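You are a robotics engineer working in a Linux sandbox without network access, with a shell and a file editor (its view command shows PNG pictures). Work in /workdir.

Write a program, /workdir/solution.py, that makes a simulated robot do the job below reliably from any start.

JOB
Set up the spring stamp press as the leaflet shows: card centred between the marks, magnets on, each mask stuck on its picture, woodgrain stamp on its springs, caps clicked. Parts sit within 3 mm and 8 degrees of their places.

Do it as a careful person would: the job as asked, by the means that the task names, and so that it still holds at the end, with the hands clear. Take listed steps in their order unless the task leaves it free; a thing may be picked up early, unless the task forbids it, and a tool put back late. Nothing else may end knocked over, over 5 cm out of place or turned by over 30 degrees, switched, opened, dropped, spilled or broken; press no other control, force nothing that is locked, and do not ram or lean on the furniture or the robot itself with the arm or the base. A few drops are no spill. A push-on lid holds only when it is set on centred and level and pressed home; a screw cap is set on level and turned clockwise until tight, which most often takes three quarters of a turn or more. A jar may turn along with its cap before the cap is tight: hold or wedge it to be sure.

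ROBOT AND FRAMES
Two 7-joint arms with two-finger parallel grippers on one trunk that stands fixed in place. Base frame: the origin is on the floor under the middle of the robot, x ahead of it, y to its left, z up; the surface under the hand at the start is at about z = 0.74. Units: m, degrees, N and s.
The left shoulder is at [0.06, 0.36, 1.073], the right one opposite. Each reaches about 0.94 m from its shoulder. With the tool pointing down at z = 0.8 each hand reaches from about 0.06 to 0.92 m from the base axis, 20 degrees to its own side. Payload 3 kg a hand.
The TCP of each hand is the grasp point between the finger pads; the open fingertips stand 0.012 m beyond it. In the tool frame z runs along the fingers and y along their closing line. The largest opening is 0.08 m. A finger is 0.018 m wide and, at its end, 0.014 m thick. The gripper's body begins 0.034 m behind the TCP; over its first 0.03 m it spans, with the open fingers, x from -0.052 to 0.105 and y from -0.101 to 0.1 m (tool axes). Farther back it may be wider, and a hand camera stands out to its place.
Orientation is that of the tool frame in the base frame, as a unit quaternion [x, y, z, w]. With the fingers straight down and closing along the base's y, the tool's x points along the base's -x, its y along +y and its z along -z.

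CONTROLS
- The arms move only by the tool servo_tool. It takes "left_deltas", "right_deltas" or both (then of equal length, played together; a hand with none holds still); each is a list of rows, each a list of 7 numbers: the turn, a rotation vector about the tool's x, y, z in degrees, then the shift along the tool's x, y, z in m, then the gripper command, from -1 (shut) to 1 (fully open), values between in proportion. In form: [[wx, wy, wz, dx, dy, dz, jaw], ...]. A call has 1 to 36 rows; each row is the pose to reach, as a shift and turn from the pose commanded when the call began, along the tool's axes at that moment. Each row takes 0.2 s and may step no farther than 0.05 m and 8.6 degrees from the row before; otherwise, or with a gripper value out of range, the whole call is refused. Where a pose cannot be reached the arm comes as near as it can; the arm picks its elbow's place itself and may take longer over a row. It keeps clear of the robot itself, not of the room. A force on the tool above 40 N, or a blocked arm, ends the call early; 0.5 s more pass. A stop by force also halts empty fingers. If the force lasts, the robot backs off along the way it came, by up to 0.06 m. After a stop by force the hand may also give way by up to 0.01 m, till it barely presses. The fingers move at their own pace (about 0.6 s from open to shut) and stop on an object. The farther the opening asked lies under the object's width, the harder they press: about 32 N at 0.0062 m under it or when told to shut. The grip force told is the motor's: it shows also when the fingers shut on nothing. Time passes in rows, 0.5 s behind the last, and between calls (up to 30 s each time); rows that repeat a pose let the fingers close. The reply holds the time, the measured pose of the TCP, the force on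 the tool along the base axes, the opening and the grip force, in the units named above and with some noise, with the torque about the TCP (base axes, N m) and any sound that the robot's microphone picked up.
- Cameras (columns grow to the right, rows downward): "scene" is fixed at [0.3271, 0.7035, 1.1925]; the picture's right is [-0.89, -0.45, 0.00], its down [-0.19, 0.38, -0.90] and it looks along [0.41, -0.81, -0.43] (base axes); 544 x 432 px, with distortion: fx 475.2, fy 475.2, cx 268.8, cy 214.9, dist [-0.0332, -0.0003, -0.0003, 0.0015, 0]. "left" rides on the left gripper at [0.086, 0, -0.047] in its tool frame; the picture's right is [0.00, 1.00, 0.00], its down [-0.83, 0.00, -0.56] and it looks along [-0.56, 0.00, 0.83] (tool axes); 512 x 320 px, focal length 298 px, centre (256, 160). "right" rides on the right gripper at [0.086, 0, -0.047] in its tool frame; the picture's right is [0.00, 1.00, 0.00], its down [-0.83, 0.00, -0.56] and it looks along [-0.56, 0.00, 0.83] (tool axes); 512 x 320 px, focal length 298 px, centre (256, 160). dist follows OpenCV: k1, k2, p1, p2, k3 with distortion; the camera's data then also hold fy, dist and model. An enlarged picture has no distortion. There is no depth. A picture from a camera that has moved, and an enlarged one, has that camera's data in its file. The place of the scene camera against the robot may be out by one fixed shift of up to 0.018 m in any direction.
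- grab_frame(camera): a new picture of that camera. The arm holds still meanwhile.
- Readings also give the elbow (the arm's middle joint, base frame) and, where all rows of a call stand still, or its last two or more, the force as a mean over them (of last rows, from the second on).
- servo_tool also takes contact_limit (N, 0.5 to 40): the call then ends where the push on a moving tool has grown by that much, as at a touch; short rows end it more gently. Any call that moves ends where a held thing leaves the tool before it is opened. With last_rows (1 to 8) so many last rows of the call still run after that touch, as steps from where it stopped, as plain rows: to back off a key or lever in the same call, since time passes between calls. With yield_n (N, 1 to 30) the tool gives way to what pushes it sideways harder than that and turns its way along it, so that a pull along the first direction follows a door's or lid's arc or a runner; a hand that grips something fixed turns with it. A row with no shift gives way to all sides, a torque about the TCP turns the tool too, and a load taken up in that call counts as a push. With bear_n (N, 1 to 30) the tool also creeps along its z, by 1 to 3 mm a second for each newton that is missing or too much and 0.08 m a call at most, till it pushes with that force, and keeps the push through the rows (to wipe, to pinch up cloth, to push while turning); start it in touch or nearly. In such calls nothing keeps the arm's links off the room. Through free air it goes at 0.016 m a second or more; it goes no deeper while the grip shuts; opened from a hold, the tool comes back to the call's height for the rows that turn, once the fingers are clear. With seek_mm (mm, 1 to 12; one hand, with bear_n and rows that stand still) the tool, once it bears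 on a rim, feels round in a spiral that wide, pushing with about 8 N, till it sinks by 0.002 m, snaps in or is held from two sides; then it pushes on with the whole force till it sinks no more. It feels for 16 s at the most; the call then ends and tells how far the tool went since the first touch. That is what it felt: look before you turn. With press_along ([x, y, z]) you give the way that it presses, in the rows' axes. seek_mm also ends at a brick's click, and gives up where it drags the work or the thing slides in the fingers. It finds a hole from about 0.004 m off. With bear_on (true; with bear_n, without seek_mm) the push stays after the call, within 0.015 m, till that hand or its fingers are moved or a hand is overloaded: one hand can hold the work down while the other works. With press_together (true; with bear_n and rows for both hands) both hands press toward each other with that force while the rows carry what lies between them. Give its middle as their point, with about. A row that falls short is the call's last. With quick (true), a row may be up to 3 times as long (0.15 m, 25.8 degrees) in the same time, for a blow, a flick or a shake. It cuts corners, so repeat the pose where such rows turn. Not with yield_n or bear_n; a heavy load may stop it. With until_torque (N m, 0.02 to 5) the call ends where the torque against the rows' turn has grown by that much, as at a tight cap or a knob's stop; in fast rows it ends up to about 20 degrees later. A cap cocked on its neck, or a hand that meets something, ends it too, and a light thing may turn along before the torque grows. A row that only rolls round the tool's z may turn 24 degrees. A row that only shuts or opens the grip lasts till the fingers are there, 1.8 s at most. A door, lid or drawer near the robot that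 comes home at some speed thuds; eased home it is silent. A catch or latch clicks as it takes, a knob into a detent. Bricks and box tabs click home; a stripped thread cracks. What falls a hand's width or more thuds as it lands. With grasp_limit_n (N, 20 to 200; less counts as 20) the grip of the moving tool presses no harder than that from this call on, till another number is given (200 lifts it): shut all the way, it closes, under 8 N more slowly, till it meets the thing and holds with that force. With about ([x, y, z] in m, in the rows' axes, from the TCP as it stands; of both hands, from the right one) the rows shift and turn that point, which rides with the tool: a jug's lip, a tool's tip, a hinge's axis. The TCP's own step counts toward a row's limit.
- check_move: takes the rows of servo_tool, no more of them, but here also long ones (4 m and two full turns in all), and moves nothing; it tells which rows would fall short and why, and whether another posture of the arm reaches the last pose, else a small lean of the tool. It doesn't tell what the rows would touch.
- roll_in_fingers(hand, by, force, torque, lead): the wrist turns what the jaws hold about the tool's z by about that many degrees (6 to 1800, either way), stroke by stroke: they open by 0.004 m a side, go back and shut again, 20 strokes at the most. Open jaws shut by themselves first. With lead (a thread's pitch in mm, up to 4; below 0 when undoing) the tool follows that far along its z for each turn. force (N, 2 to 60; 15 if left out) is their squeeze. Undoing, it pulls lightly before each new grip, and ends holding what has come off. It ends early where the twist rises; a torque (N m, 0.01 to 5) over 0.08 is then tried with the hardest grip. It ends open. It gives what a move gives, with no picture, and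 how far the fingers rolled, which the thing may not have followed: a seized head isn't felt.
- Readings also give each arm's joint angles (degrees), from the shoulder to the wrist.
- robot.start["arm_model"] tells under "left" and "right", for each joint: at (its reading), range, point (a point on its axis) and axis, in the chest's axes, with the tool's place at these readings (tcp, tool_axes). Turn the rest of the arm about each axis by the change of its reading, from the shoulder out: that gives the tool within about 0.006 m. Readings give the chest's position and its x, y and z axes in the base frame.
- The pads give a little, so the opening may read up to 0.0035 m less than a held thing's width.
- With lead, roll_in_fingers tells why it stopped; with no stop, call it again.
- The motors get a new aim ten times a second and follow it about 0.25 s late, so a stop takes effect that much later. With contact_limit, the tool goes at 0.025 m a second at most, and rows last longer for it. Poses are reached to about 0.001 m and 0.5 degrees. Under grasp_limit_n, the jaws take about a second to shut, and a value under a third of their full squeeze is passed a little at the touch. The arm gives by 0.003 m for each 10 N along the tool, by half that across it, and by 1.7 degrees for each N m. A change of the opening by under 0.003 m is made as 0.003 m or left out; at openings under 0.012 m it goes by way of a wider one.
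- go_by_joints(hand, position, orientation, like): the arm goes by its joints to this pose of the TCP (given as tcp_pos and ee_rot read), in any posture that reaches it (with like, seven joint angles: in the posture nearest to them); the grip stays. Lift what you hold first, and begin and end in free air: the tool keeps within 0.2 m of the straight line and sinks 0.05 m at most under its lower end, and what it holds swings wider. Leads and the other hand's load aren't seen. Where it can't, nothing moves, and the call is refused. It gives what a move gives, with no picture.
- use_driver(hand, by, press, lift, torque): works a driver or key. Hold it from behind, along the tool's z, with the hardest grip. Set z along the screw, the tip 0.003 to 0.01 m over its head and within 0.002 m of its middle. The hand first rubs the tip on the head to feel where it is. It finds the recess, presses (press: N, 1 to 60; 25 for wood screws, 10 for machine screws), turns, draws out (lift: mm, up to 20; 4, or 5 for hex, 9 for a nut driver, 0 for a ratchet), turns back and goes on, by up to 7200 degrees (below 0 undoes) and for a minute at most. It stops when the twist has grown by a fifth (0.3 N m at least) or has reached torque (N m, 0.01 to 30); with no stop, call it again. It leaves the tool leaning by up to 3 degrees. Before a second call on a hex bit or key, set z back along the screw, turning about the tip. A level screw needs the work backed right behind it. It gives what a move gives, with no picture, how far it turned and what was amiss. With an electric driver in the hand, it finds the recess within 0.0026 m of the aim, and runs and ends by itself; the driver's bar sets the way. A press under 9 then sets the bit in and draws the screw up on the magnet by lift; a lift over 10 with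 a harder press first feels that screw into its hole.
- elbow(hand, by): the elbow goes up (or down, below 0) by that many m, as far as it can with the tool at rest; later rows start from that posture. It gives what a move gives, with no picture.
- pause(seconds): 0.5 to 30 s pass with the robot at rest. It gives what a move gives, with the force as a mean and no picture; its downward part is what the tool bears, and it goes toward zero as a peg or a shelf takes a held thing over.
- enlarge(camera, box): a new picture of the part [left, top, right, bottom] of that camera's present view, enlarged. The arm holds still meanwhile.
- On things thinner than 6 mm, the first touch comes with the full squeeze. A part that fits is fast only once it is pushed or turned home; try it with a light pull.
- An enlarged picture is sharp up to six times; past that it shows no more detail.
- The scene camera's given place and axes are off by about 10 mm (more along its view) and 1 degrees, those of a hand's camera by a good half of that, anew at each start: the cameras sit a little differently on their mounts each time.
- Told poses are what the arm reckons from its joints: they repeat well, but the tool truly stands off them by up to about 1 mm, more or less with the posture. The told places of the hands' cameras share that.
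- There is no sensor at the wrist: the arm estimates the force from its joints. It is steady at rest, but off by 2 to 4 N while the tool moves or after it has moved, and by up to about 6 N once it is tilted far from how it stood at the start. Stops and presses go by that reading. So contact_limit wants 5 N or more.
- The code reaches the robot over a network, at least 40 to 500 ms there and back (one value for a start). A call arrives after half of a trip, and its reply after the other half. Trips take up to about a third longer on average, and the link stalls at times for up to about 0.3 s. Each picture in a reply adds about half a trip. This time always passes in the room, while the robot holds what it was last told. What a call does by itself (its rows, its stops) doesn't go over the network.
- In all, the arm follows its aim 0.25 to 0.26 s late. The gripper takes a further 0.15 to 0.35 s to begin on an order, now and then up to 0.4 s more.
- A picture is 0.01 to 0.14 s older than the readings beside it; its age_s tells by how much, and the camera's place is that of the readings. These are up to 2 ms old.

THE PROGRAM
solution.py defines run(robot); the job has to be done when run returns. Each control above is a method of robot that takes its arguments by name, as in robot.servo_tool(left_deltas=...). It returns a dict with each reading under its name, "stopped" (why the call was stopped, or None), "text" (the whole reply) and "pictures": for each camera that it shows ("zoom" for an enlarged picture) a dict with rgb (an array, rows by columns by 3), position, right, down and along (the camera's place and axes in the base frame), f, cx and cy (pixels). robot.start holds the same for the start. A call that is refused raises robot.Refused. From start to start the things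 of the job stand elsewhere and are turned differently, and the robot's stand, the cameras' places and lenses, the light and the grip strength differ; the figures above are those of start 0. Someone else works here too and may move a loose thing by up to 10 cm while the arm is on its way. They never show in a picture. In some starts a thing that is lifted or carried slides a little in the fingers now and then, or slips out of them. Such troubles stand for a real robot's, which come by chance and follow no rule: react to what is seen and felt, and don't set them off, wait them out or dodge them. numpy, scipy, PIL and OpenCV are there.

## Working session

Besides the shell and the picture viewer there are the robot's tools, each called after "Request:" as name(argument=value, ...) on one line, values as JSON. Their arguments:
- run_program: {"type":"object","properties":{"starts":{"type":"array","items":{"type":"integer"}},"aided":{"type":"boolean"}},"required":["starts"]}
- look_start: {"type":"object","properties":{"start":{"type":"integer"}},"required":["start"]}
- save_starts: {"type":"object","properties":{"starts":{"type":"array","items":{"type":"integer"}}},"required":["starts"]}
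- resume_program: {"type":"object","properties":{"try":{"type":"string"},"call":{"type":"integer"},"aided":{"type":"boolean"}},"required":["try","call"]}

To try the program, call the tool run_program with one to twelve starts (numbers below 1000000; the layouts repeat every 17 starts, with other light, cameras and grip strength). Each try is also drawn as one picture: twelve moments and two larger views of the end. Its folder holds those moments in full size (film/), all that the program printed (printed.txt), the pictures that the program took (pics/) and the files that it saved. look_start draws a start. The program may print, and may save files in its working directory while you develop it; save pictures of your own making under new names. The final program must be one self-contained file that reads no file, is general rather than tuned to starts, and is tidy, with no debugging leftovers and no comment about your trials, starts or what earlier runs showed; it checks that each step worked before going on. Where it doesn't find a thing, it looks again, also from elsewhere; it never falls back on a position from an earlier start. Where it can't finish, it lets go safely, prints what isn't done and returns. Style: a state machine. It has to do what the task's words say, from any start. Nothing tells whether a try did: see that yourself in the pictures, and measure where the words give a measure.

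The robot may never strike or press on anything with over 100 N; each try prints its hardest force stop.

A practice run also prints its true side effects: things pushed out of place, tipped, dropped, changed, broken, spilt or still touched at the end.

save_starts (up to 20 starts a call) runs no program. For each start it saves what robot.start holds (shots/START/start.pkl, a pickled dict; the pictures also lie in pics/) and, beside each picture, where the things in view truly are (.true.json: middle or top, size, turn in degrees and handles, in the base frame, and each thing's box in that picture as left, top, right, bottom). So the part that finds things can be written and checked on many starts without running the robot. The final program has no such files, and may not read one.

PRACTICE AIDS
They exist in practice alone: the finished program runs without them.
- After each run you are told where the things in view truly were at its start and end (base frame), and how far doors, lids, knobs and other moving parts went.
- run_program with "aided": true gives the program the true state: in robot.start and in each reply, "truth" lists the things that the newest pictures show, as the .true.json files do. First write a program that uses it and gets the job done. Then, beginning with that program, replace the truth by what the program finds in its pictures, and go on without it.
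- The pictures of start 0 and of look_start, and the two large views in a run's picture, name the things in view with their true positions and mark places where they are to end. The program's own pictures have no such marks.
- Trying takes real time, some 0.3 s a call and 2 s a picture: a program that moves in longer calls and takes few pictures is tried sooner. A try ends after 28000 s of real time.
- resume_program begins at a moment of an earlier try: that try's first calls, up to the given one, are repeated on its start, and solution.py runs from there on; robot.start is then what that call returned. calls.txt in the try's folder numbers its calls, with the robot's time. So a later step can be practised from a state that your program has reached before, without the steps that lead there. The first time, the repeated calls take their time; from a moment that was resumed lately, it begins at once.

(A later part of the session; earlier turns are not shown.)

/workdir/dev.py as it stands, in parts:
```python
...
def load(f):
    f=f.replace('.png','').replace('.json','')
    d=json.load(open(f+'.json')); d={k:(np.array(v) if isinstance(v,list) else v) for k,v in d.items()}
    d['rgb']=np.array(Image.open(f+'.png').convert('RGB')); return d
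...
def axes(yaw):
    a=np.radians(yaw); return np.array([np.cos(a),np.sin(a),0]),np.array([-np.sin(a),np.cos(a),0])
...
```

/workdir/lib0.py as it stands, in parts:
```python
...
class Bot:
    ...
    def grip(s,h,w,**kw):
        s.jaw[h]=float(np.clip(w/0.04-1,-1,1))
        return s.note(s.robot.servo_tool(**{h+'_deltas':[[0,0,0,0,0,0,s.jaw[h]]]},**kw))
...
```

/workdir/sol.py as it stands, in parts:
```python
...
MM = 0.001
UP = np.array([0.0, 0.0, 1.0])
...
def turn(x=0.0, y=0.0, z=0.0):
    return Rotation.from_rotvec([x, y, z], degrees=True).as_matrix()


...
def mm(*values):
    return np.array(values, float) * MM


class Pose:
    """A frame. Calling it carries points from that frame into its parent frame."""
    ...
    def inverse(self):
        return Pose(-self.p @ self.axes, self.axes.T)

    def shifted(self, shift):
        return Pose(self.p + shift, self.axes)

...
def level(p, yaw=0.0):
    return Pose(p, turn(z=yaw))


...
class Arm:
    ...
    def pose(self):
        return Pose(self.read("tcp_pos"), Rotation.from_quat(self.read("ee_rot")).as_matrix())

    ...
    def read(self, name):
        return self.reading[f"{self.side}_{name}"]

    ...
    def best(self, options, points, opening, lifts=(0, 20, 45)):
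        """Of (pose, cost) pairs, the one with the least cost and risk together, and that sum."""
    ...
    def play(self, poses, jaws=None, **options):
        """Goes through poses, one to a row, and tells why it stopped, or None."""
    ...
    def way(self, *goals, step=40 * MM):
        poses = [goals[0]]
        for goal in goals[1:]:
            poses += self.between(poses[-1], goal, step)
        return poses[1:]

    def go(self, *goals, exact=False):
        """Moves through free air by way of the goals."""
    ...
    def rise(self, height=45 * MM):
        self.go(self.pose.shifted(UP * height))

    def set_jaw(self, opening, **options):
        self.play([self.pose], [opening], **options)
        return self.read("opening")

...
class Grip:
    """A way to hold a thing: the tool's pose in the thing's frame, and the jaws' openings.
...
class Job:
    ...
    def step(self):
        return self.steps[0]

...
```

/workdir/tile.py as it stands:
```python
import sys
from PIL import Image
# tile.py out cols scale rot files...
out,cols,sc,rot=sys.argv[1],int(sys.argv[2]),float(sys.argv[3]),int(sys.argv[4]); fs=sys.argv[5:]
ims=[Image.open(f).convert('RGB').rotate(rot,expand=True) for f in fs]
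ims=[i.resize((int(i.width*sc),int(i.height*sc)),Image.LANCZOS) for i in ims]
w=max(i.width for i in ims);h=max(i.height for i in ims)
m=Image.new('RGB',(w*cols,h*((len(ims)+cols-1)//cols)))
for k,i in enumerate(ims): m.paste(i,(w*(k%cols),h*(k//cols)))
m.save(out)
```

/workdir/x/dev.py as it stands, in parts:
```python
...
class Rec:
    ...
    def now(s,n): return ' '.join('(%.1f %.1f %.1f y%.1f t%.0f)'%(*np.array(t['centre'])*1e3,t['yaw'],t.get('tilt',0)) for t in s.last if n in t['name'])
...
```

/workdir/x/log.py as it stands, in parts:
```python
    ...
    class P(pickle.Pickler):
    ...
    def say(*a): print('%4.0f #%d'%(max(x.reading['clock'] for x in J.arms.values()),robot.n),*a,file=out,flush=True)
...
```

Request:
resume_program(try="026_start1", call=162)

```text
start 1: the program ran to its end; ended at 293 s after 22 calls; force stops 0; side effects: none; picture: runs/029_start1/film.png
truly, at the start (base frame, m): spring stamp press middle [0.607, -0.008, 0.773], turned -89.0 degrees; stamped card panel middle [0.517, 0.159, 0.764], turned -88.0 degrees; blue maple mask middle [0.722, 0.152, 0.756], turned -111.0 degrees; blue birch mask middle [0.727, 0.248, 0.756], turned -66.0 degrees; blue beech mask middle [0.72, 0.2, 0.756], turned -81.0 degrees; blue large acorn mask middle [0.668, 0.229, 0.756], turned -106.0 degrees; blue small acorn mask middle [0.666, 0.169, 0.756], turned -81.0 degrees; woodgrain stamp bar middle [0.669, -0.18, 0.776], turned -101.0 degrees; coil spring middle [0.702, -0.333, 0.764], turned -101.0 degrees; red knob magnet middle [0.6, -0.295, 0.758], turned 72.0 degrees; coil spring middle [0.692, -0.386, 0.764], turned -101.0 degrees; red knob magnet middle [0.584, -0.365, 0.758], turned -101.0 degrees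; yellow post cap middle [0.648, -0.322, 0.757], turned -101.0 degrees; yellow post cap middle [0.638, -0.375, 0.757], turned -101.0 degrees; card rest middle [0.527, 0.159, 0.752], turned -88.0 degrees; stamp rest middle [0.669, -0.18, 0.75], turned -101.0 degrees
truly, at the end (base frame, m): spring stamp press middle [0.607, -0.008, 0.773], turned -89.0 degrees; stamped card panel middle [0.607, -0.009, 0.756], turned -89.0 degrees; blue maple mask middle [0.722, 0.153, 0.756], turned -110.0 degrees; blue birch mask middle [0.727, 0.249, 0.756], turned -65.0 degrees; blue beech mask middle [0.592, -0.038, 0.765], turned -90.0 degrees; blue large acorn mask middle [0.668, 0.23, 0.756], turned -105.0 degrees; blue small acorn mask middle [0.666, 0.169, 0.756], turned -80.0 degrees; woodgrain stamp bar middle [0.669, -0.18, 0.776], turned -101.0 degrees; coil spring middle [0.702, -0.333, 0.764], turned -101.0 degrees; red knob magnet middle [0.552, -0.052, 0.767], turned 73.0 degrees; coil spring middle [0.692, -0.386, 0.764], turned -101.0 degrees; red knob magnet middle [0.661, 0.035, 0.767], turned -9.0 degrees; yellow post cap middle [0.648, -0.322, 0.757], turned -101.0 degrees; yellow post cap middle [0.638, -0.375, 0.757], turned -101.0 degrees; stamp rest middle [0.669, -0.18, 0.75], turned -101.0 degrees; card rest middle [0.525, 0.159, 0.752], turned -89.0 degrees
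```

```bash
cd /workdir; ./L; cat runs/029*/times.txt
```

```text
== runs/029_start1
 269 #163 hover x1.6 dz 16.6 [1.0, 1.6, 0.8] 
 270 #164 hover x1.7 dz 16.6 [0.8, 1.4, 0.7] 
 273 #167 2mm x2.1 dz 2.2 [1.1, 0.8, 0.9] 
 275 #169 1 x1.6 dz 1.2 [0.8, 0.6, 1.5] 
 277 #171 0.3 x1.6 dz 0.3 [0.9, 0.7, 1.4] 
 279 #173 -0.3 x1.7 dz -0.4 [0.7, 0.7, 0.8] 
 281 #175 -1 x1.5 dz -0.6 [0.4, 0.8, 2.8] 
 282 #177 -2 x2.1 dz -0.6 [-0.8, 2.8, 4.2] 
 285 #179 open x1.4 dz -0.6 [0.7, 0.6, 0.6] 
 287 #181 away x1.6 dz 42.8 [1.6, 1.0, -0.1] 
 288 #182 away x1.6 dz 42.8 [1.6, 1.0, 0.0] 
 293 #184 later x1.5 dz 42.8 [1.5, 1.0, -0.1] 
163  pause 269.4 +1.2 real 1.9
164  pause 270.4 +1.0 real 1.7
165  servo_tool 271.4 +1.0 real 1.6
166  servo_tool 272.2 +0.8 real 1.4
167  pause 273.2 +1.0 real 2.1
168  servo_tool 274.0 +0.8 real 1.3
169  pause 275.1 +1.1 real 1.8
170  servo_tool 275.8 +0.7 real 1.4
171  pause 276.9 +1.1 real 1.7
172  servo_tool 277.8 +0.9 real 1.8
173  pause 278.9 +1.1 real 1.9
174  servo_tool 279.6 +0.7 real 1.4
175  pause 280.7 +1.1 real 1.6
176  servo_tool 281.4 +0.7 real 1.7
177  pause 282.5 +1.1 real 2.3
178  servo_tool 284.1 +1.6 real 3.2
179  pause 285.1 +1.0 real 1.4
180  servo_tool 286.3 +1.2 real 1.8
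181  pause 287.4 +1.1 real 1.7
182  pause 288.4 +1.0 real 1.6
183  pause 292.0 +3.6 real 5.1
184  pause 293.0 +1.0 real 1.5
```

```bash
cd /workdir; cat > x/e7.py <<'E'
RESUME=('026',162); GUARD=300
def experiment(J,robot,say):
    arm=J.arm; tool=J.seating
    def t(n):
        say(n,'x%.1f'%(robot.real/robot.took),'dz %.1f'%((arm.pose.p[2]-tool.p[2])*1e3),arm.read('ft_force'),arm.reading.get('heard',''))
    arm.go(tool.shifted(UP*2*MM),exact=True); t('2mm')
    for z in (0,-1,-2,-3,-4,-5,-6):
        arm.aim=arm.pose if z==0 else arm.aim
        arm.reading=robot.servo_tool(left_deltas=[[0,0,0,0,0,.002 if z==0 else .001,-1.]]*3); t(z)
    arm.aim=arm.pose
    arm.reading=robot.servo_tool(left_deltas=[[0,0,0,0,0,-.005,-1.]]*3); t('eased')
    arm.set_jaw(J.step.grip.loose); t('open')
    arm.rise(); t('away')
    arm.reading=robot.pause(seconds=1); t('later')
E
./build x/dev.py x/log.py x/e7.py
```

```text
(no output)
```

Request:
resume_program(try="026_start1", call=162)

```text
start 1: the program ran to its end; ended at 283 s after 13 calls; force stops 0; side effects: none; picture: runs/030_start1/film.png
truly, at the start (base frame, m): spring stamp press middle [0.607, -0.008, 0.773], turned -89.0 degrees; stamped card panel middle [0.517, 0.159, 0.764], turned -88.0 degrees; blue maple mask middle [0.722, 0.152, 0.756], turned -111.0 degrees; blue birch mask middle [0.727, 0.248, 0.756], turned -66.0 degrees; blue beech mask middle [0.72, 0.2, 0.756], turned -81.0 degrees; blue large acorn mask middle [0.668, 0.229, 0.756], turned -106.0 degrees; blue small acorn mask middle [0.666, 0.169, 0.756], turned -81.0 degrees; woodgrain stamp bar middle [0.669, -0.18, 0.776], turned -101.0 degrees; coil spring middle [0.702, -0.333, 0.764], turned -101.0 degrees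; red knob magnet middle [0.6, -0.295, 0.758], turned 72.0 degrees; coil spring middle [0.692, -0.386, 0.764], turned -101.0 degrees; red knob magnet middle [0.584, -0.365, 0.758], turned -101.0 degrees; yellow post cap middle [0.648, -0.322, 0.757], turned -101.0 degrees; yellow post cap middle [0.638, -0.375, 0.757], turned -101.0 degrees; card rest middle [0.527, 0.159, 0.752], turned -88.0 degrees; stamp rest middle [0.669, -0.18, 0.75], turned -101.0 degrees
truly, at the end (base frame, m): spring stamp press middle [0.607, -0.008, 0.773], turned -89.0 degrees; stamped card panel middle [0.607, -0.009, 0.756], turned -89.0 degrees; blue maple mask middle [0.722, 0.153, 0.756], turned -110.0 degrees; blue birch mask middle [0.727, 0.249, 0.756], turned -65.0 degrees; blue beech mask middle [0.591, -0.038, 0.765], turned -90.0 degrees; blue large acorn mask middle [0.668, 0.23, 0.756], turned -105.0 degrees; blue small acorn mask middle [0.666, 0.169, 0.756], turned -80.0 degrees; woodgrain stamp bar middle [0.669, -0.18, 0.776], turned -101.0 degrees; coil spring middle [0.702, -0.333, 0.764], turned -101.0 degrees; red knob magnet middle [0.552, -0.052, 0.767], turned 73.0 degrees; coil spring middle [0.692, -0.386, 0.764], turned -101.0 degrees; red knob magnet middle [0.661, 0.035, 0.767], turned -9.0 degrees; yellow post cap middle [0.648, -0.322, 0.757], turned -101.0 degrees; yellow post cap middle [0.638, -0.375, 0.757], turned -101.0 degrees; stamp rest middle [0.669, -0.18, 0.75], turned -101.0 degrees; card rest middle [0.525, 0.159, 0.752], turned -89.0 degrees
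```

```bash
cd /workdir; ./L
```

```text
== runs/030_start1
 270 #164 2mm x2.0 dz 1.6 [-0.3, 0.2, 1.0] 
 271 #165 0 x1.4 dz -0.5 [-0.3, 0.4, 1.5] 
 273 #166 -1 x1.9 dz -0.8 [-0.3, 0.6, 3.0] 
 274 #167 -2 x1.5 dz -0.8 [-0.7, 1.0, 4.4] 
 275 #168 -3 x1.4 dz -0.8 [-1.2, 1.6, 6.5] 
 276 #169 -4 x1.5 dz -0.8 [-1.8, 1.8, 8.7] 
 277 #170 -5 x1.4 dz -0.8 [-0.8, 2.7, 10.3] 
 278 #171 -6 x1.4 dz -0.9 [-1.3, 3.0, 12.2] 
 280 #172 eased x1.9 dz -0.8 [1.6, 1.1, 4.5] 
 281 #173 open x9.3 dz -0.7 [0.4, 1.1, 1.4] 
 282 #174 away x11.6 dz 43.9 [0.9, -0.3, 0.1] 
 283 #175 later x12.9 dz 44.0 [1.0, -0.3, 0.2] 
```

```bash
cd /workdir
cat > x/e7.py <<'E'
RESUME=('026',162); GUARD=400
def experiment(J,robot,say):
    arm=J.arm; tool=J.seating
    def t(n):
        say(n,'x%.1f'%(robot.real/robot.took),'dz %.1f'%((arm.pose.p[2]-tool.p[2])*1e3),arm.read('ft_force'),arm.read('opening'),arm.reading.get('heard',''),(arm.reading['stopped'] or '')[:80])
    def mv(n,zs,jaw=-1.):
        arm.reading=robot.servo_tool(left_deltas=[[0,0,0,0,0,z*MM,jaw] for z in zs]); t(n)
    arm.go(tool.shifted(UP*2*MM),exact=True); t('2mm')
    mv('press',[2,5,8,8,8])
    mv('ease',[-3,-5.5,-5.5]); mv('ease',[-.8]*2); mv('ease',[-.5]*2)
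    mv('open',[0],-.5); mv('still',[0],-.5)
    mv('shut',[0]); mv('still',[0])
    for k in range(4): mv('pull',[-1]*2)
    mv('up',[-5])
    say(robot.now('beech'))
    mv('down',[4,8]); mv('down',[1]*2); mv('down',[1]*2); mv('down',[1]*2); mv('down',[1]*3)
    mv('open',[0],-.5); mv('still',[0],-.5)
E
./build x/dev.py x/log.py x/e7.py
```

```text
(no output)
```

Request:
resume_program(try="026_start1", call=162)

```text
start 1: the program ran to its end; ended at 292 s after 22 calls; force stops 0; side effects: none; picture: runs/031_start1/film.png
truly, at the start (base frame, m): spring stamp press middle [0.607, -0.008, 0.773], turned -89.0 degrees; stamped card panel middle [0.517, 0.159, 0.764], turned -88.0 degrees; blue maple mask middle [0.722, 0.152, 0.756], turned -111.0 degrees; blue birch mask middle [0.727, 0.248, 0.756], turned -66.0 degrees; blue beech mask middle [0.72, 0.2, 0.756], turned -81.0 degrees; blue large acorn mask middle [0.668, 0.229, 0.756], turned -106.0 degrees; blue small acorn mask middle [0.666, 0.169, 0.756], turned -81.0 degrees; woodgrain stamp bar middle [0.669, -0.18, 0.776], turned -101.0 degrees; coil spring middle [0.702, -0.333, 0.764], turned -101.0 degrees; red knob magnet middle [0.6, -0.295, 0.758], turned 72.0 degrees; coil spring middle [0.692, -0.386, 0.764], turned -101.0 degrees; red knob magnet middle [0.584, -0.365, 0.758], turned -101.0 degrees; yellow post cap middle [0.648, -0.322, 0.757], turned -101.0 degrees; yellow post cap middle [0.638, -0.375, 0.757], turned -101.0 degrees; card rest middle [0.527, 0.159, 0.752], turned -88.0 degrees; stamp rest middle [0.669, -0.18, 0.75], turned -101.0 degrees
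truly, at the end (base frame, m): spring stamp press middle [0.607, -0.008, 0.773], turned -89.0 degrees; stamped card panel middle [0.607, -0.009, 0.756], turned -89.0 degrees; blue maple mask middle [0.722, 0.153, 0.756], turned -110.0 degrees; blue birch mask middle [0.727, 0.249, 0.756], turned -65.0 degrees; blue beech mask middle [0.592, -0.038, 0.765], turned -90.0 degrees; blue large acorn mask middle [0.668, 0.23, 0.756], turned -105.0 degrees; blue small acorn mask middle [0.666, 0.169, 0.756], turned -80.0 degrees; woodgrain stamp bar middle [0.669, -0.18, 0.776], turned -101.0 degrees; coil spring middle [0.702, -0.333, 0.764], turned -101.0 degrees; red knob magnet middle [0.552, -0.052, 0.767], turned 73.0 degrees; coil spring middle [0.692, -0.386, 0.764], turned -101.0 degrees; red knob magnet middle [0.661, 0.035, 0.767], turned -9.0 degrees; yellow post cap middle [0.648, -0.322, 0.757], turned -101.0 degrees; yellow post cap middle [0.638, -0.375, 0.757], turned -101.0 degrees; stamp rest middle [0.669, -0.18, 0.75], turned -101.0 degrees; card rest middle [0.525, 0.159, 0.752], turned -89.0 degrees
```

```bash
cd /workdir; ./L
```

```text
== runs/031_start1
 270 #164 2mm x1.7 dz 1.8 [0.2, 0.9, 1.3] 0.0115  
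 272 #165 press x2.2 dz -1.0 [-2.1, 3.4, 12.0] 0.0118  
 273 #166 ease x1.9 dz -0.8 [0.2, 1.0, 1.8] 0.0118  
 274 #167 ease x1.4 dz 0.1 [-0.3, 1.5, 0.9] 0.0115  
 275 #168 ease x1.5 dz 0.1 [-0.5, 1.4, 1.1] 0.0115  
 276 #169 open x7.3 dz 1.1 [-0.1, 1.2, 1.2] 0.0205  
 277 #170 still x18.1 dz 1.1 [-0.2, 1.2, 1.2] 0.0205  
 279 #171 shut x8.2 dz 1.2 [-0.4, 1.2, 3.7] 0.0115  
 280 #172 still x2.3 dz 1.2 [-0.4, 1.2, 3.8] 0.0115  
 280 #173 pull x2.0 dz 1.2 [-0.3, 1.1, 1.6] 0.0115  
 281 #174 pull x2.2 dz 2.6 [-0.2, 1.5, 1.0] 0.0112  
 282 #175 pull x1.9 dz 3.6 [-0.2, 1.6, 0.7] 0.0112  
 283 #176 pull x2.5 dz 4.7 [-0.7, 1.4, 0.5] 0.0112  
 284 #177 up x2.2 dz 9.2 [-0.3, 1.5, 0.3] 0.0112  
 284 #177 
 285 #178 down x2.0 dz 2.2 [0.0, 1.9, 2.3] 0.0112  
 286 #179 down x2.4 dz 1.2 [0.2, 2.0, 2.9] 0.0115  
 287 #180 down x3.1 dz 1.2 [-0.2, 2.3, 4.9] 0.0115  
 288 #181 down x2.0 dz 1.2 [-1.0, 2.9, 7.0] 0.0115  
 289 #182 down x2.7 dz 1.2 [-1.6, 3.6, 9.1] 0.0115  
 291 #183 open x1.6 dz 1.2 [0.2, 2.0, 2.4] 0.0205  
 292 #184 still x1.3 dz 1.2 [0.2, 1.9, 2.2] 0.0205  
```

```bash
cd /workdir; cat > x/e7.py <<'E'
RESUME=('026',162); GUARD=500
def experiment(J,robot,say):
    arm=J.arm; tool=J.seating
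    def t(n):
        say(n,'x%.1f'%(robot.real/robot.took),'d',np.round((arm.pose.p-tool.p)*1e3,1),arm.read('ft_force'),arm.read('opening'),arm.reading.get('heard',''),(arm.reading['stopped'] or '')[:80])
    def mv(n,zs,jaw=-1.,y=0):
        arm.reading=robot.servo_tool(left_deltas=[[0,0,0,0,y*MM,z*MM,jaw] for z in zs]); 
        if n: t(n)
    def test():
        mv('open',[0],-.5); mv('push',[0]*2,-.5,7); robot.grab_frame(camera='left'); say(robot.now('beech'),robot.now('card panel')); mv('',[0],-.5,-7); mv('shut',[0])
        arm.aim=arm.pose; arm.jaw=0; arm.go(arm.pose.shifted(UP*3*MM))
    arm.go(tool.shifted(UP*2*MM),exact=True); t('2mm'); robot.grab_frame(camera='left'); say(robot.now('beech'),robot.now('card panel'))
    mv('press 3',[2,4,4,4]); test()
    mv('press 3 eased',[3,4.5,4.5,4.5]); mv('ease',[-2,-2]); test()
    mv('press 14',[3,6,9.5,9.5,9.5]); test()
    mv('press 7',[3,6.3,6.3,6.3]); mv('ease',[-3.5,-3.5]); test()
E
./build x/dev.py x/log.py x/e7.py
```

```text
(no output)
```

Request:
resume_program(try="026_start1", call=162, aided=true)

```text
start 1: the program ran to its end; ended at 300 s after 33 calls; force stops 0; side effects: sp mask beech is still touched; picture: runs/032_start1/film.png
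truly, at the start (base frame, m): spring stamp press middle [0.607, -0.008, 0.773], turned -89.0 degrees; stamped card panel middle [0.517, 0.159, 0.764], turned -88.0 degrees; blue maple mask middle [0.722, 0.152, 0.756], turned -111.0 degrees; blue birch mask middle [0.727, 0.248, 0.756], turned -66.0 degrees; blue beech mask middle [0.72, 0.2, 0.756], turned -81.0 degrees; blue large acorn mask middle [0.668, 0.229, 0.756], turned -106.0 degrees; blue small acorn mask middle [0.666, 0.169, 0.756], turned -81.0 degrees; woodgrain stamp bar middle [0.669, -0.18, 0.776], turned -101.0 degrees; coil spring middle [0.702, -0.333, 0.764], turned -101.0 degrees; red knob magnet middle [0.6, -0.295, 0.758], turned 72.0 degrees; coil spring middle [0.692, -0.386, 0.764], turned -101.0 degrees; red knob magnet middle [0.584, -0.365, 0.758], turned -101.0 degrees; yellow post cap middle [0.648, -0.322, 0.757], turned -101.0 degrees; yellow post cap middle [0.638, -0.375, 0.757], turned -101.0 degrees; card rest middle [0.527, 0.159, 0.752], turned -88.0 degrees; stamp rest middle [0.669, -0.18, 0.75], turned -101.0 degrees
truly, at the end (base frame, m): spring stamp press middle [0.607, -0.008, 0.773], turned -89.0 degrees; stamped card panel middle [0.607, -0.009, 0.756], turned -89.0 degrees; blue maple mask middle [0.722, 0.153, 0.756], turned -110.0 degrees; blue birch mask middle [0.727, 0.249, 0.756], turned -65.0 degrees; blue beech mask middle [0.594, -0.038, 0.768], turned -89.0 degrees; blue large acorn mask middle [0.668, 0.23, 0.756], turned -105.0 degrees; blue small acorn mask middle [0.666, 0.169, 0.756], turned -80.0 degrees; woodgrain stamp bar middle [0.669, -0.18, 0.776], turned -101.0 degrees; coil spring middle [0.702, -0.333, 0.764], turned -101.0 degrees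; red knob magnet middle [0.552, -0.052, 0.767], turned 73.0 degrees; coil spring middle [0.692, -0.386, 0.764], turned -101.0 degrees; red knob magnet middle [0.661, 0.035, 0.767], turned -9.0 degrees; yellow post cap middle [0.648, -0.322, 0.757], turned -101.0 degrees; yellow post cap middle [0.638, -0.375, 0.757], turned -101.0 degrees; stamp rest middle [0.669, -0.18, 0.75], turned -101.0 degrees; card rest middle [0.525, 0.159, 0.752], turned -89.0 degrees
```

```bash
cd /workdir; ./L
```

```text
== runs/032_start1
 270 #164 2mm x1.9 d [-0.1 -0.4  1.8] [0.2, 0.9, 1.3] 0.0115  
 270 #165 (592.0 -38.0 768.0 y-90.0 t1) (607.0 -9.0 756.0 y-89.0 t0)
 272 #166 press 3 x0.0 d [ 0.2 -0.2 -0.7] [-0.4, 0.6, 4.8] 0.0118  
 273 #167 open x6.2 d [ 0.1  0.2 -2.7] [0.6, 0.7, 2.0] 0.0198  
 274 #168 push x10.1 d [ 0.5  7.8 -2.1] [-0.1, 0.0, 0.6] 0.0198  
 274 #169 (593.0 -34.0 765.0 y-89.0 t0) (607.0 -9.0 756.0 y-89.0 t0)
 277 #171 shut x2.8 d [ 0.2  0.6 -2.3] [1.0, 1.5, 0.4] 0.0118  
 279 #173 press 3 eased x1.5 d [ 0.4 -0.2 -2.4] [2.3, -0.5, 3.5] 0.0118  
 280 #174 ease x1.4 d [-0.  -0.  -1.6] [2.0, 0.0, 0.3] 0.0115  
 281 #175 open x10.3 d [-0.1 -0.  -1.6] [2.2, 0.0, 0.2] 0.0205  
 282 #176 push x11.9 d [ 0.1  7.3 -1.4] [0.9, -0.6, -0.5] 0.0205  
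 282 #177 (593.0 -35.0 765.0 y-90.0 t0) (607.0 -9.0 756.0 y-89.0 t0)
 285 #179 shut x2.5 d [-0.1  0.5 -1.5] [0.1, 0.2, -0.4] 0.0118  
 287 #181 press 14 x2.2 d [ 0.5 -0.  -2.1] [-1.9, 2.2, 12.0] 0.0118  
 289 #182 open x8.9 d [ 0.5 -0.  -2.2] [0.8, -0.4, -0.4] 0.0198  
 290 #183 push x9.6 d [-0.1  7.5 -7.6] [1.3, -1.7, 0.8] 0.0198  
 290 #184 (593.0 -34.0 765.0 y-90.0 t0) (607.0 -9.0 756.0 y-89.0 t0)
 292 #186 shut x1.9 d [-0.1  0.4 -8.2] [1.1, -0.6, 0.7] 0.0118  
 294 #188 press 7 x1.8 d [ 0.2 -0.2 -8.4] [-0.4, 1.1, 5.8] 0.0118  
 295 #189 ease x1.5 d [ 0.2 -0.2 -8.4] [0.9, 0.2, 0.1] 0.0118  
 296 #190 open x9.8 d [ 0.2 -0.3 -8.4] [1.0, 0.0, -0.2] 0.0198  
 297 #191 push x8.3 d [-0.2  7.  -7.6] [0.8, -0.4, -0.4] 0.0198  
 297 #192 (594.0 -35.0 765.0 y-89.0 t0) (607.0 -9.0 756.0 y-89.0 t0)
 300 #194 shut x5.6 d [-0.5  0.5 -7.9] [0.4, 0.4, 0.1] 0.0118  
```

```bash
cd /workdir; ls runs/004_start6/pics/*.png | head -30; cat > x/e7.py <<'E'
RESUME=('026',162); GUARD=800
def experiment(J,robot,say):
    arm=J.arm; tool=J.seating; foot=(tool*arm.load[1]).p
    arm.go(tool.shifted(UP*3*MM),exact=True); base=tool.shifted(-UP*.6*MM)
    def st(): return 'x%.1f dz%.1f F%.1f'%(robot.real/robot.took,(arm.pose.p[2]-base.p[2])*1e3,arm.read('ft_force')[2])
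    def cycle(tx,ty,depth,hold,ease):
        R=Pose(foot)*Pose(axes=tool.axes@turn(tx,ty)@tool.axes.T)*Pose(-foot); P=R*base
        lift=abs(np.radians(tx))*.016+abs(np.radians(ty))*.016; P=P.shifted(UP*lift)
        arm.jaw=0; arm.play([P.shifted(UP*2*MM)]*2); f0=arm.read('ft_force')[2]
        arm.play([P,P.shifted(-UP*depth/2*MM)]+[P.shifted(-UP*depth*MM)]*hold); a=st()
        if ease is not None: arm.reading=robot.servo_tool(left_deltas=[[0,0,0,0,0,-(depth-ease)*MM,-1.]]*2); a+=' | '+st()
        arm.reading=robot.servo_tool(left_deltas=[[0,0,0,0,0,0,-.5]]); b=st()
        arm.reading=robot.pause(seconds=.5); c=st()
        say((tx,ty,depth,hold,ease),'f0',f0,a,'| open',b,'| still',c)
        arm.aim=arm.pose; arm.jaw=.02; arm.play([base]*2); arm.play([base],[0]); arm.play([base.shifted(UP*4*MM)]*2)
    for c in [(0,0,1.2,20,None),(0,0,-.8,2,None),(2,0,1,3,None),(2,0,3,3,0),(0,3,1,3,None),(0,0,4,20,None),(0,0,9,3,None),(-4,0,1,3,None),(0,0,1,3,None),(0,0,-2.5,2,None)]: cycle(*c)
E
./build x/dev.py x/log.py x/e7.py
```

```text
runs/004_start6/pics/000_left.png
runs/004_start6/pics/000_right.png
runs/004_start6/pics/000_scene.png
runs/004_start6/pics/002_zoom.png
runs/004_start6/pics/003_zoom.png
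runs/004_start6/pics/004_zoom.png
runs/004_start6/pics/005_zoom.png
runs/004_start6/pics/006_zoom.png
runs/004_start6/pics/007_zoom.png
runs/004_start6/pics/008_zoom.png
runs/004_start6/pics/009_zoom.png
runs/004_start6/pics/010_zoom.png
runs/004_start6/pics/011_zoom.png
```

Request:
resume_program(try="026_start1", call=162)

```text
start 1: the program ran to its end; ended at 358 s after 73 calls; force stops 0; side effects: sp mask beech is still touched; picture: runs/033_start1/film.png
truly, at the start (base frame, m): spring stamp press middle [0.607, -0.008, 0.773], turned -89.0 degrees; stamped card panel middle [0.517, 0.159, 0.764], turned -88.0 degrees; blue maple mask middle [0.722, 0.152, 0.756], turned -111.0 degrees; blue birch mask middle [0.727, 0.248, 0.756], turned -66.0 degrees; blue beech mask middle [0.72, 0.2, 0.756], turned -81.0 degrees; blue large acorn mask middle [0.668, 0.229, 0.756], turned -106.0 degrees; blue small acorn mask middle [0.666, 0.169, 0.756], turned -81.0 degrees; woodgrain stamp bar middle [0.669, -0.18, 0.776], turned -101.0 degrees; coil spring middle [0.702, -0.333, 0.764], turned -101.0 degrees; red knob magnet middle [0.6, -0.295, 0.758], turned 72.0 degrees; coil spring middle [0.692, -0.386, 0.764], turned -101.0 degrees; red knob magnet middle [0.584, -0.365, 0.758], turned -101.0 degrees; yellow post cap middle [0.648, -0.322, 0.757], turned -101.0 degrees; yellow post cap middle [0.638, -0.375, 0.757], turned -101.0 degrees; card rest middle [0.527, 0.159, 0.752], turned -88.0 degrees; stamp rest middle [0.669, -0.18, 0.75], turned -101.0 degrees
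truly, at the end (base frame, m): spring stamp press middle [0.607, -0.008, 0.773], turned -89.0 degrees; stamped card panel middle [0.607, -0.01, 0.756], turned -89.0 degrees; blue maple mask middle [0.722, 0.153, 0.756], turned -110.0 degrees; blue birch mask middle [0.727, 0.249, 0.756], turned -65.0 degrees; blue beech mask middle [0.592, -0.038, 0.769], turned -90.0 degrees; blue large acorn mask middle [0.668, 0.23, 0.756], turned -105.0 degrees; blue small acorn mask middle [0.666, 0.169, 0.756], turned -80.0 degrees; woodgrain stamp bar middle [0.669, -0.18, 0.776], turned -101.0 degrees; coil spring middle [0.702, -0.333, 0.764], turned -101.0 degrees; red knob magnet middle [0.552, -0.052, 0.767], turned 73.0 degrees; coil spring middle [0.692, -0.386, 0.764], turned -101.0 degrees; red knob magnet middle [0.661, 0.035, 0.767], turned -9.0 degrees; yellow post cap middle [0.648, -0.322, 0.757], turned -101.0 degrees; yellow post cap middle [0.638, -0.375, 0.757], turned -101.0 degrees; stamp rest middle [0.669, -0.18, 0.75], turned -101.0 degrees; card rest middle [0.525, 0.159, 0.752], turned -89.0 degrees
```

```bash
cd /workdir; ./L; python3 tile.py v/a.png 4 0.75 0 $(ls runs/004_start6/pics/*zoom*.png | head -16)
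```

```text
== runs/033_start1
 278 #168 (0, 0, 1.2, 20, None) f0 1.5 x2.0 dz-0.2 F4.1 | open x8.6 dz-1.4 F1.8 | still x16.6 dz-1.2 F1.7
 286 #175 (0, 0, -0.8, 2, None) f0 0.7 x1.7 dz0.6 F0.8 | open x13.4 dz0.6 F0.9 | still x16.4 dz0.6 F0.8
 294 #182 (2, 0, 1, 3, None) f0 0.7 x1.9 dz-0.2 F3.9 | open x9.0 dz-0.9 F1.7 | still x19.0 dz-0.8 F1.7
 303 #190 (2, 0, 3, 3, 0) f0 0.6 x2.4 dz0.1 F5.6 | x1.9 dz0.4 F0.6 | open x15.1 dz0.4 F0.1 | still x14.7 dz0.4 F0.2
 311 #197 (0, 3, 1, 3, None) f0 -2.0 x1.3 dz0.3 F0.7 | open x7.3 dz0.3 F-1.0 | still x12.1 dz0.3 F-1.0
 323 #204 (0, 0, 4, 20, None) f0 0.2 x1.3 dz-0.5 F8.5 | open x8.3 dz-0.5 F0.7 | still x13.7 dz-0.4 F0.8
 331 #211 (0, 0, 9, 3, None) f0 -0.7 x1.3 dz-2.2 F14.4 | open x7.9 dz-2.2 F0.5 | still x16.7 dz-2.1 F0.4
 339 #218 (-4, 0, 1, 3, None) f0 -0.8 x2.2 dz1.2 F2.4 | open x20.1 dz-0.1 F-0.3 | still x28.1 dz0.0 F-0.3
 347 #225 (0, 0, 1, 3, None) f0 -0.1 x1.6 dz0.3 F2.8 | open x15.0 dz-1.3 F1.3 | still x19.9 dz-1.3 F1.4
 355 #232 (0, 0, -2.5, 2, None) f0 1.5 x1.4 dz2.1 F0.5 | open x11.6 dz2.1 F0.6 | still x23.7 dz2.1 F0.6
```

View /workdir/v/a.png

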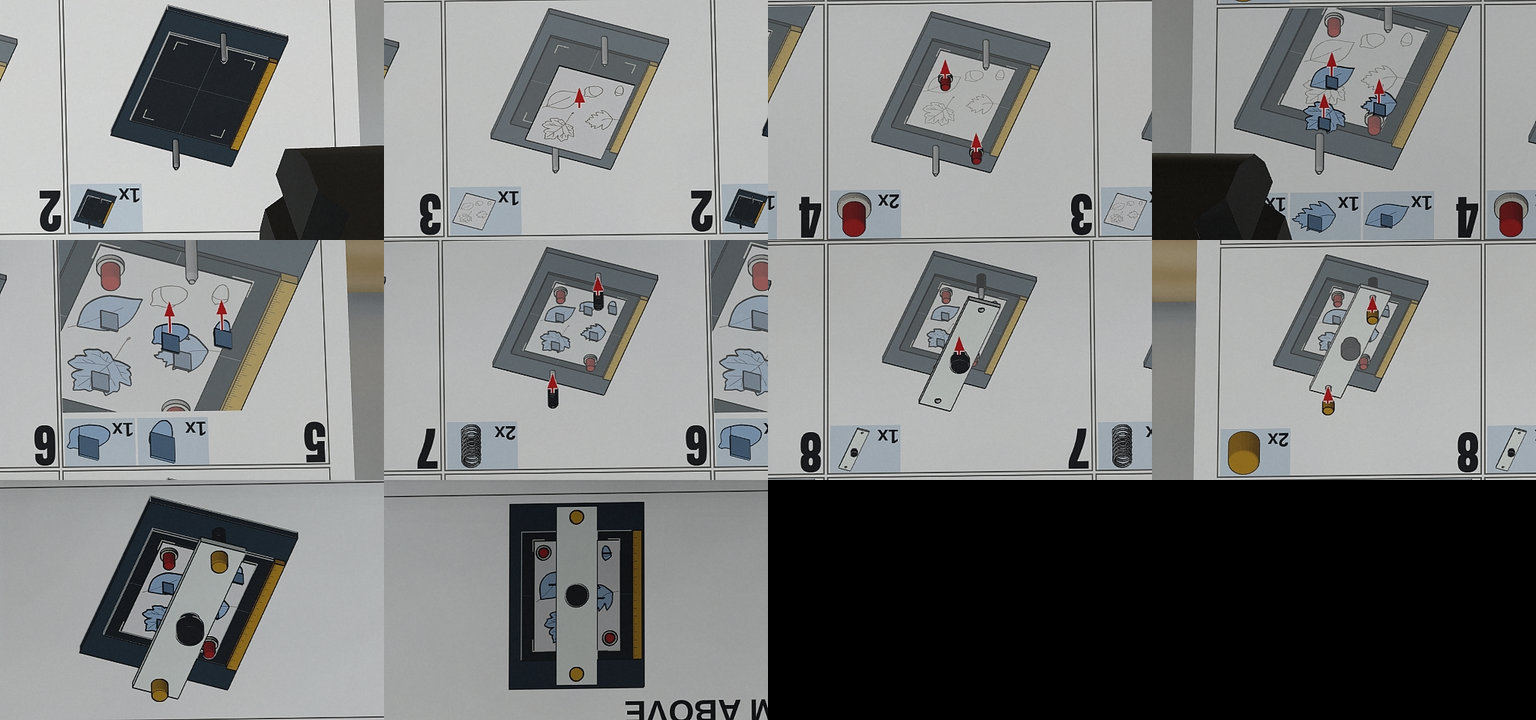

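```bash
cd /workdir
cat > x/e7.py <<'E'
RESUME=('026',162); GUARD=500
def experiment(J,robot,say):
    arm=J.arm; tool=J.seating
    def st(): return 'x%.1f dz%.1f F%s'%(robot.real/robot.took,(arm.pose.p[2]-tool.p[2])*1e3,arm.read('ft_force'))
    def p(): arm.reading=robot.pause(seconds=.5)
    p(); p()
    for n in range(4):
        arm.go(tool.shifted(UP*2*MM),exact=True); p()
        for z in (1,.3,-.3,-1,-2):
            arm.play([tool.shifted(UP*z*MM)]); p()
        a=st(); arm.set_jaw(J.step.grip.loose); p(); say(n,a,'|',st())
        if robot.real/robot.took<4:
            for y in (2.5,3.2,3.7,4.2,4.7,5.5):
                arm.play([tool*Pose(mm(0,y,0))]); b=st(); p(); say('   push',y,b,'|',st(),np.round((arm.pose.p-tool.p)*1e3,1))
            robot.grab_frame(camera='left'); say(robot.now('beech'))
            arm.play([tool]); p(); say('   back',st())
        arm.play([tool.shifted(-UP*.6*MM)],[0]); arm.play([tool.shifted(UP*5*MM)]*2)
E
./build x/dev.py x/log.py x/e7.py
```

```text
(no output)
```

Request:
resume_program(try="026_start1", call=162, aided=true)

```text
start 1: the program ran to its end; ended at 348 s after 82 calls; force stops 0; side effects: sp mask beech is still touched; picture: runs/034_start1/film.png
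truly, at the start (base frame, m): spring stamp press middle [0.607, -0.008, 0.773], turned -89.0 degrees; stamped card panel middle [0.517, 0.159, 0.764], turned -88.0 degrees; blue maple mask middle [0.722, 0.152, 0.756], turned -111.0 degrees; blue birch mask middle [0.727, 0.248, 0.756], turned -66.0 degrees; blue beech mask middle [0.72, 0.2, 0.756], turned -81.0 degrees; blue large acorn mask middle [0.668, 0.229, 0.756], turned -106.0 degrees; blue small acorn mask middle [0.666, 0.169, 0.756], turned -81.0 degrees; woodgrain stamp bar middle [0.669, -0.18, 0.776], turned -101.0 degrees; coil spring middle [0.702, -0.333, 0.764], turned -101.0 degrees; red knob magnet middle [0.6, -0.295, 0.758], turned 72.0 degrees; coil spring middle [0.692, -0.386, 0.764], turned -101.0 degrees; red knob magnet middle [0.584, -0.365, 0.758], turned -101.0 degrees; yellow post cap middle [0.648, -0.322, 0.757], turned -101.0 degrees; yellow post cap middle [0.638, -0.375, 0.757], turned -101.0 degrees; card rest middle [0.527, 0.159, 0.752], turned -88.0 degrees; stamp rest middle [0.669, -0.18, 0.75], turned -101.0 degrees
truly, at the end (base frame, m): spring stamp press middle [0.607, -0.008, 0.773], turned -89.0 degrees; stamped card panel middle [0.607, -0.009, 0.756], turned -89.0 degrees; blue maple mask middle [0.722, 0.153, 0.756], turned -110.0 degrees; blue birch mask middle [0.727, 0.249, 0.756], turned -65.0 degrees; blue beech mask middle [0.592, -0.038, 0.77], turned -90.0 degrees; blue large acorn mask middle [0.668, 0.23, 0.756], turned -105.0 degrees; blue small acorn mask middle [0.666, 0.169, 0.756], turned -80.0 degrees; woodgrain stamp bar middle [0.669, -0.18, 0.776], turned -101.0 degrees; coil spring middle [0.702, -0.333, 0.764], turned -101.0 degrees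; red knob magnet middle [0.552, -0.052, 0.767], turned 73.0 degrees; coil spring middle [0.692, -0.386, 0.764], turned -101.0 degrees; red knob magnet middle [0.661, 0.035, 0.767], turned -9.0 degrees; yellow post cap middle [0.648, -0.322, 0.757], turned -101.0 degrees; yellow post cap middle [0.638, -0.375, 0.757], turned -101.0 degrees; stamp rest middle [0.669, -0.18, 0.75], turned -101.0 degrees; card rest middle [0.525, 0.159, 0.752], turned -89.0 degrees
```

```bash
cd /workdir; ./L
```

```text
== runs/034_start1
 284 #178 0 x1.7 dz-0.9 F[0.1, 0.7, 5.3] | x18.3 dz-2.0 F[1.2, 0.0, 0.9]
 300 #194 1 x1.7 dz-0.7 F[0.5, -0.1, 3.1] | x22.6 dz-2.2 F[1.5, -0.1, -0.5]
 317 #211 2 x1.7 dz-0.6 F[1.0, 1.2, 5.0] | x22.7 dz-1.7 F[1.9, 0.4, 0.8]
 333 #227 3 x2.5 dz-1.1 F[2.0, -0.5, 3.8] | x1.1 dz-1.9 F[2.0, -0.6, 0.9]
 335 #229    push 2.5 x2.4 dz-0.2 F[1.1, -1.0, 0.4] | x1.2 dz-0.4 F[1.4, -1.0, 0.3] [-0.   2.2 -0.4]
 337 #231    push 3.2 x1.4 dz-0.6 F[1.8, -1.2, -0.3] | x0.7 dz-0.5 F[1.6, -1.2, -0.2] [-0.5  3.1 -0.5]
 338 #233    push 3.7 x0.8 dz-0.2 F[1.1, -1.1, -0.1] | x15.7 dz-0.4 F[1.0, -1.0, -0.3] [ 0.8  3.6 -0.4]
 340 #235    push 4.2 x27.7 dz0.3 F[0.3, -1.5, -0.5] | x21.1 dz0.3 F[0.6, -1.5, -0.3] [0.1 4.  0.3]
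 342 #237    push 4.7 x18.4 dz0.3 F[1.2, -1.8, 0.0] | x20.1 dz0.2 F[1.2, -1.7, 0.0] [0.1 4.8 0.2]
 344 #239    push 5.5 x25.8 dz0.3 F[1.2, -1.8, 0.0] | x18.7 dz0.3 F[1.2, -1.8, 0.0] [0.1 4.8 0.3]
 344 #240 (592.0 -37.0 765.0 y-89.0 t0)
 346 #242    back x19.5 dz-0.2 F[0.6, 0.1, -0.1]
```

```bash
cd /workdir
awk '{t=$2; if(NR>200) printf "%s:%s %.1f%s; ", $1, substr($4,1,2), t-p, (NF>4? " " $5 $6 $7:""); p=t}' runs/026_start1/calls.txt; echo
```

```text
201:se 1.1; 202:se 0.8; 203:se 4.6; 204:se 2.6; 205:se 1.2; 206:se 1.2; 207:se 2.7; 208:gr 0.0; 209:se 1.7; 210:en 0.1; 211:se 2.5; 212:gr 0.0; 213:se 2.5; 214:gr 0.0; 215:en 0.4; 216:se 3.2; 217:en 0.1; 218:se 1.0; 219:se 2.6; 220:se 1.2; 221:se 1.2; 222:se 2.8; 223:gr 0.1; 224:se 1.1; 225:se 0.8; 226:se 4.2; 227:se 2.6; 228:se 1.1; 229:se 1.2; 230:se 2.6; 231:gr 0.1; 232:se 1.7; 233:en 0.1; 234:se 1.7; 235:gr 0.0; 236:se 2.6; 237:gr 0.1; 238:en 0.3; 239:se 5.0; 240:en 0.0; 241:se 1.1; 242:se 2.5; 243:se 1.3; 244:se 1.2; 245:se 3.6; 246:gr 0.0; 247:se 1.6; 248:en 0.0; 249:se 3.7; 250:se 3.6; 251:gr 0.0; 252:se 3.3; 253:gr 0.0; 254:se 3.0; 255:gr 0.1; 256:se 3.3; 257:gr 0.0; 258:en 0.2; 259:se 4.1; 260:en 0.0; 261:se 1.0; 262:se 0.8; 263:se 2.5; 264:se 1.3; 265:se 1.1; 266:se 5.1; 267:gr 0.0; 268:se 1.1; 269:se 5.6; 270:se 1.3; 271:se 1.2; 272:se 2.0; 273:gr 0.0; 274:se 1.9; 275:en 0.1; 276:se 2.9; 277:gr 0.0; 278:en 0.2; 279:se 3.2; 280:en 0.0; 281:se 1.0; 282:se 2.6; 283:se 2.2; 284:se 1.2; 285:se 4.9; 286:gr 0.1; 287:se 1.3; 288:se 1.8; 289:se 1.2; 290:se 2.2; 291:gr 0.1; 292:se 2.5; 293:gr 0.0; 294:se 1.1; 295:se 5.6; 296:se 1.2; 297:se 1.2; 298:se 1.8; 299:gr 0.1; 300:se 1.9; 301:en 0.0; 302:se 4.2; 303:en 0.1; 304:se 1.0; 305:se 2.6; 306:se 2.3; 307:se 1.1; 308:se 1.7; 309:gr 0.0; 310:se 1.1; 311:se 6.8; 312:se 1.2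; 313:se 2.2; 314:gr 0.0; 315:se 3.1; 316:gr 0.1; 317:se 1.1; 318:se 6.6; 319:se 1.1; 320:se 4.5; 321:se 0.8; 322:se 4.7; 323:se 1.6; 324:se 1.2; 325:se 3.0; 326:gr 0.0; 327:se 2.0; 328:en 0.1; 329:se 3.8; 330:se 3.4; 
```

```bash
cd /workdir; cat > x/e7.py <<'E'
RESUME=('026',162); GUARD=600; PRESS=0
def experiment(J,robot,say):
    arm=J.arm; tool=J.seating; b=J.bench
    def st(): return 'x%.1f F%s'%(robot.real/max(robot.took,.1),arm.read('ft_force'))
    arm.go(tool.shifted(UP*.5*MM))
    if PRESS: arm.play([tool.shifted(-UP*z*MM) for z in (1,3,5.5,5.5,5.5,5.5,3,.5)])
    arm.set_jaw(.022); say(st())
    g,_=arm.best([(b.press*level(mm(0,100,0))*Grip(18,yaw,10).pose,0) for yaw in (90,270)],np.zeros((0,3)),.022)
    up=arm.pose.shifted(UP*.06); up2=Pose((*g.p[:2],up.p[2]),g.axes)
    arm.play(arm.way(arm.pose,up,up2,g,g)); arm.set_jaw(0,grasp_limit_n=200); say(st(),arm.read('opening'))
    H=b.press*Pose(mm(0,-118,-16))
    for a0,a1 in ((0,45),(45,75)):
        r=arm.play([H*Pose(axes=turn(x=a))*H.inverse()*g for a in np.arange(a0+5,a1+1,5)]); robot.grab_frame(camera='scene')
        say(r,st(),robot.now('beech'),robot.now('card panel'),robot.now('stamp press'))
E
./build x/dev.py x/log.py x/e7.py
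```

```text
(no output)
```

Request:
resume_program(try="026_start1", call=162, aided=true)

```text
start 1: the program ran to its end; ended at 279 s after 8 calls; force stops 0; side effects: sp press is still touched; picture: runs/035_start1/film.png
truly, at the start (base frame, m): spring stamp press middle [0.607, -0.008, 0.773], turned -89.0 degrees; stamped card panel middle [0.517, 0.159, 0.764], turned -88.0 degrees; blue maple mask middle [0.722, 0.152, 0.756], turned -111.0 degrees; blue birch mask middle [0.727, 0.248, 0.756], turned -66.0 degrees; blue beech mask middle [0.72, 0.2, 0.756], turned -81.0 degrees; blue large acorn mask middle [0.668, 0.229, 0.756], turned -106.0 degrees; blue small acorn mask middle [0.666, 0.169, 0.756], turned -81.0 degrees; woodgrain stamp bar middle [0.669, -0.18, 0.776], turned -101.0 degrees; coil spring middle [0.702, -0.333, 0.764], turned -101.0 degrees; red knob magnet middle [0.6, -0.295, 0.758], turned 72.0 degrees; coil spring middle [0.692, -0.386, 0.764], turned -101.0 degrees; red knob magnet middle [0.584, -0.365, 0.758], turned -101.0 degrees; yellow post cap middle [0.648, -0.322, 0.757], turned -101.0 degrees; yellow post cap middle [0.638, -0.375, 0.757], turned -101.0 degrees; card rest middle [0.527, 0.159, 0.752], turned -88.0 degrees; stamp rest middle [0.669, -0.18, 0.75], turned -101.0 degrees
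truly, at the end (base frame, m): spring stamp press middle [0.487, -0.01, 0.862], turned -89.0 degrees; stamped card panel middle [0.504, -0.011, 0.858], turned -89.0 degrees; blue maple mask middle [0.722, 0.153, 0.756], turned -110.0 degrees; blue birch mask middle [0.727, 0.249, 0.756], turned -65.0 degrees; blue beech mask middle [0.461, -0.075, 0.748], turned -157.0 degrees; blue large acorn mask middle [0.668, 0.23, 0.756], turned -105.0 degrees; blue small acorn mask middle [0.666, 0.169, 0.756], turned -80.0 degrees; woodgrain stamp bar middle [0.669, -0.18, 0.776], turned -101.0 degrees; coil spring middle [0.702, -0.333, 0.764], turned -101.0 degrees; red knob magnet middle [0.48, -0.052, 0.806], turned 86.0 degrees; coil spring middle [0.692, -0.386, 0.764], turned -101.0 degrees; red knob magnet middle [0.507, 0.033, 0.914], turned -35.0 degrees; yellow post cap middle [0.648, -0.322, 0.757], turned -101.0 degrees; yellow post cap middle [0.638, -0.375, 0.757], turned -101.0 degrees; card rest middle [0.525, 0.159, 0.752], turned -89.0 degrees; stamp rest middle [0.669, -0.18, 0.75], turned -101.0 degrees
```

```bash
cd /workdir; ./L; python3 tile.py v/a.png 2 1 0 $(ls runs/035*/pics/*scene*.png | tail -2)
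```

```text
== runs/035_start1
 271 #164 x1.2 F[0.0, 0.0, 1.4]
 274 #166 x1.4 F[0.4, -0.1, 0.6] 0.008
 277 #168 None x13.5 F[1.5, -0.6, -7.3] (479.0 -46.0 766.0 y-74.0 t46) (561.0 -9.0 834.0 y-89.0 t45) (550.0 -9.0 846.0 y-89.0 t45)
 279 #170 None x11.3 F[3.2, 0.9, -6.1] (461.0 -75.0 748.0 y-157.0 t0) (504.0 -11.0 858.0 y-89.0 t75) (487.0 -10.0 862.0 y-89.0 t75)
```

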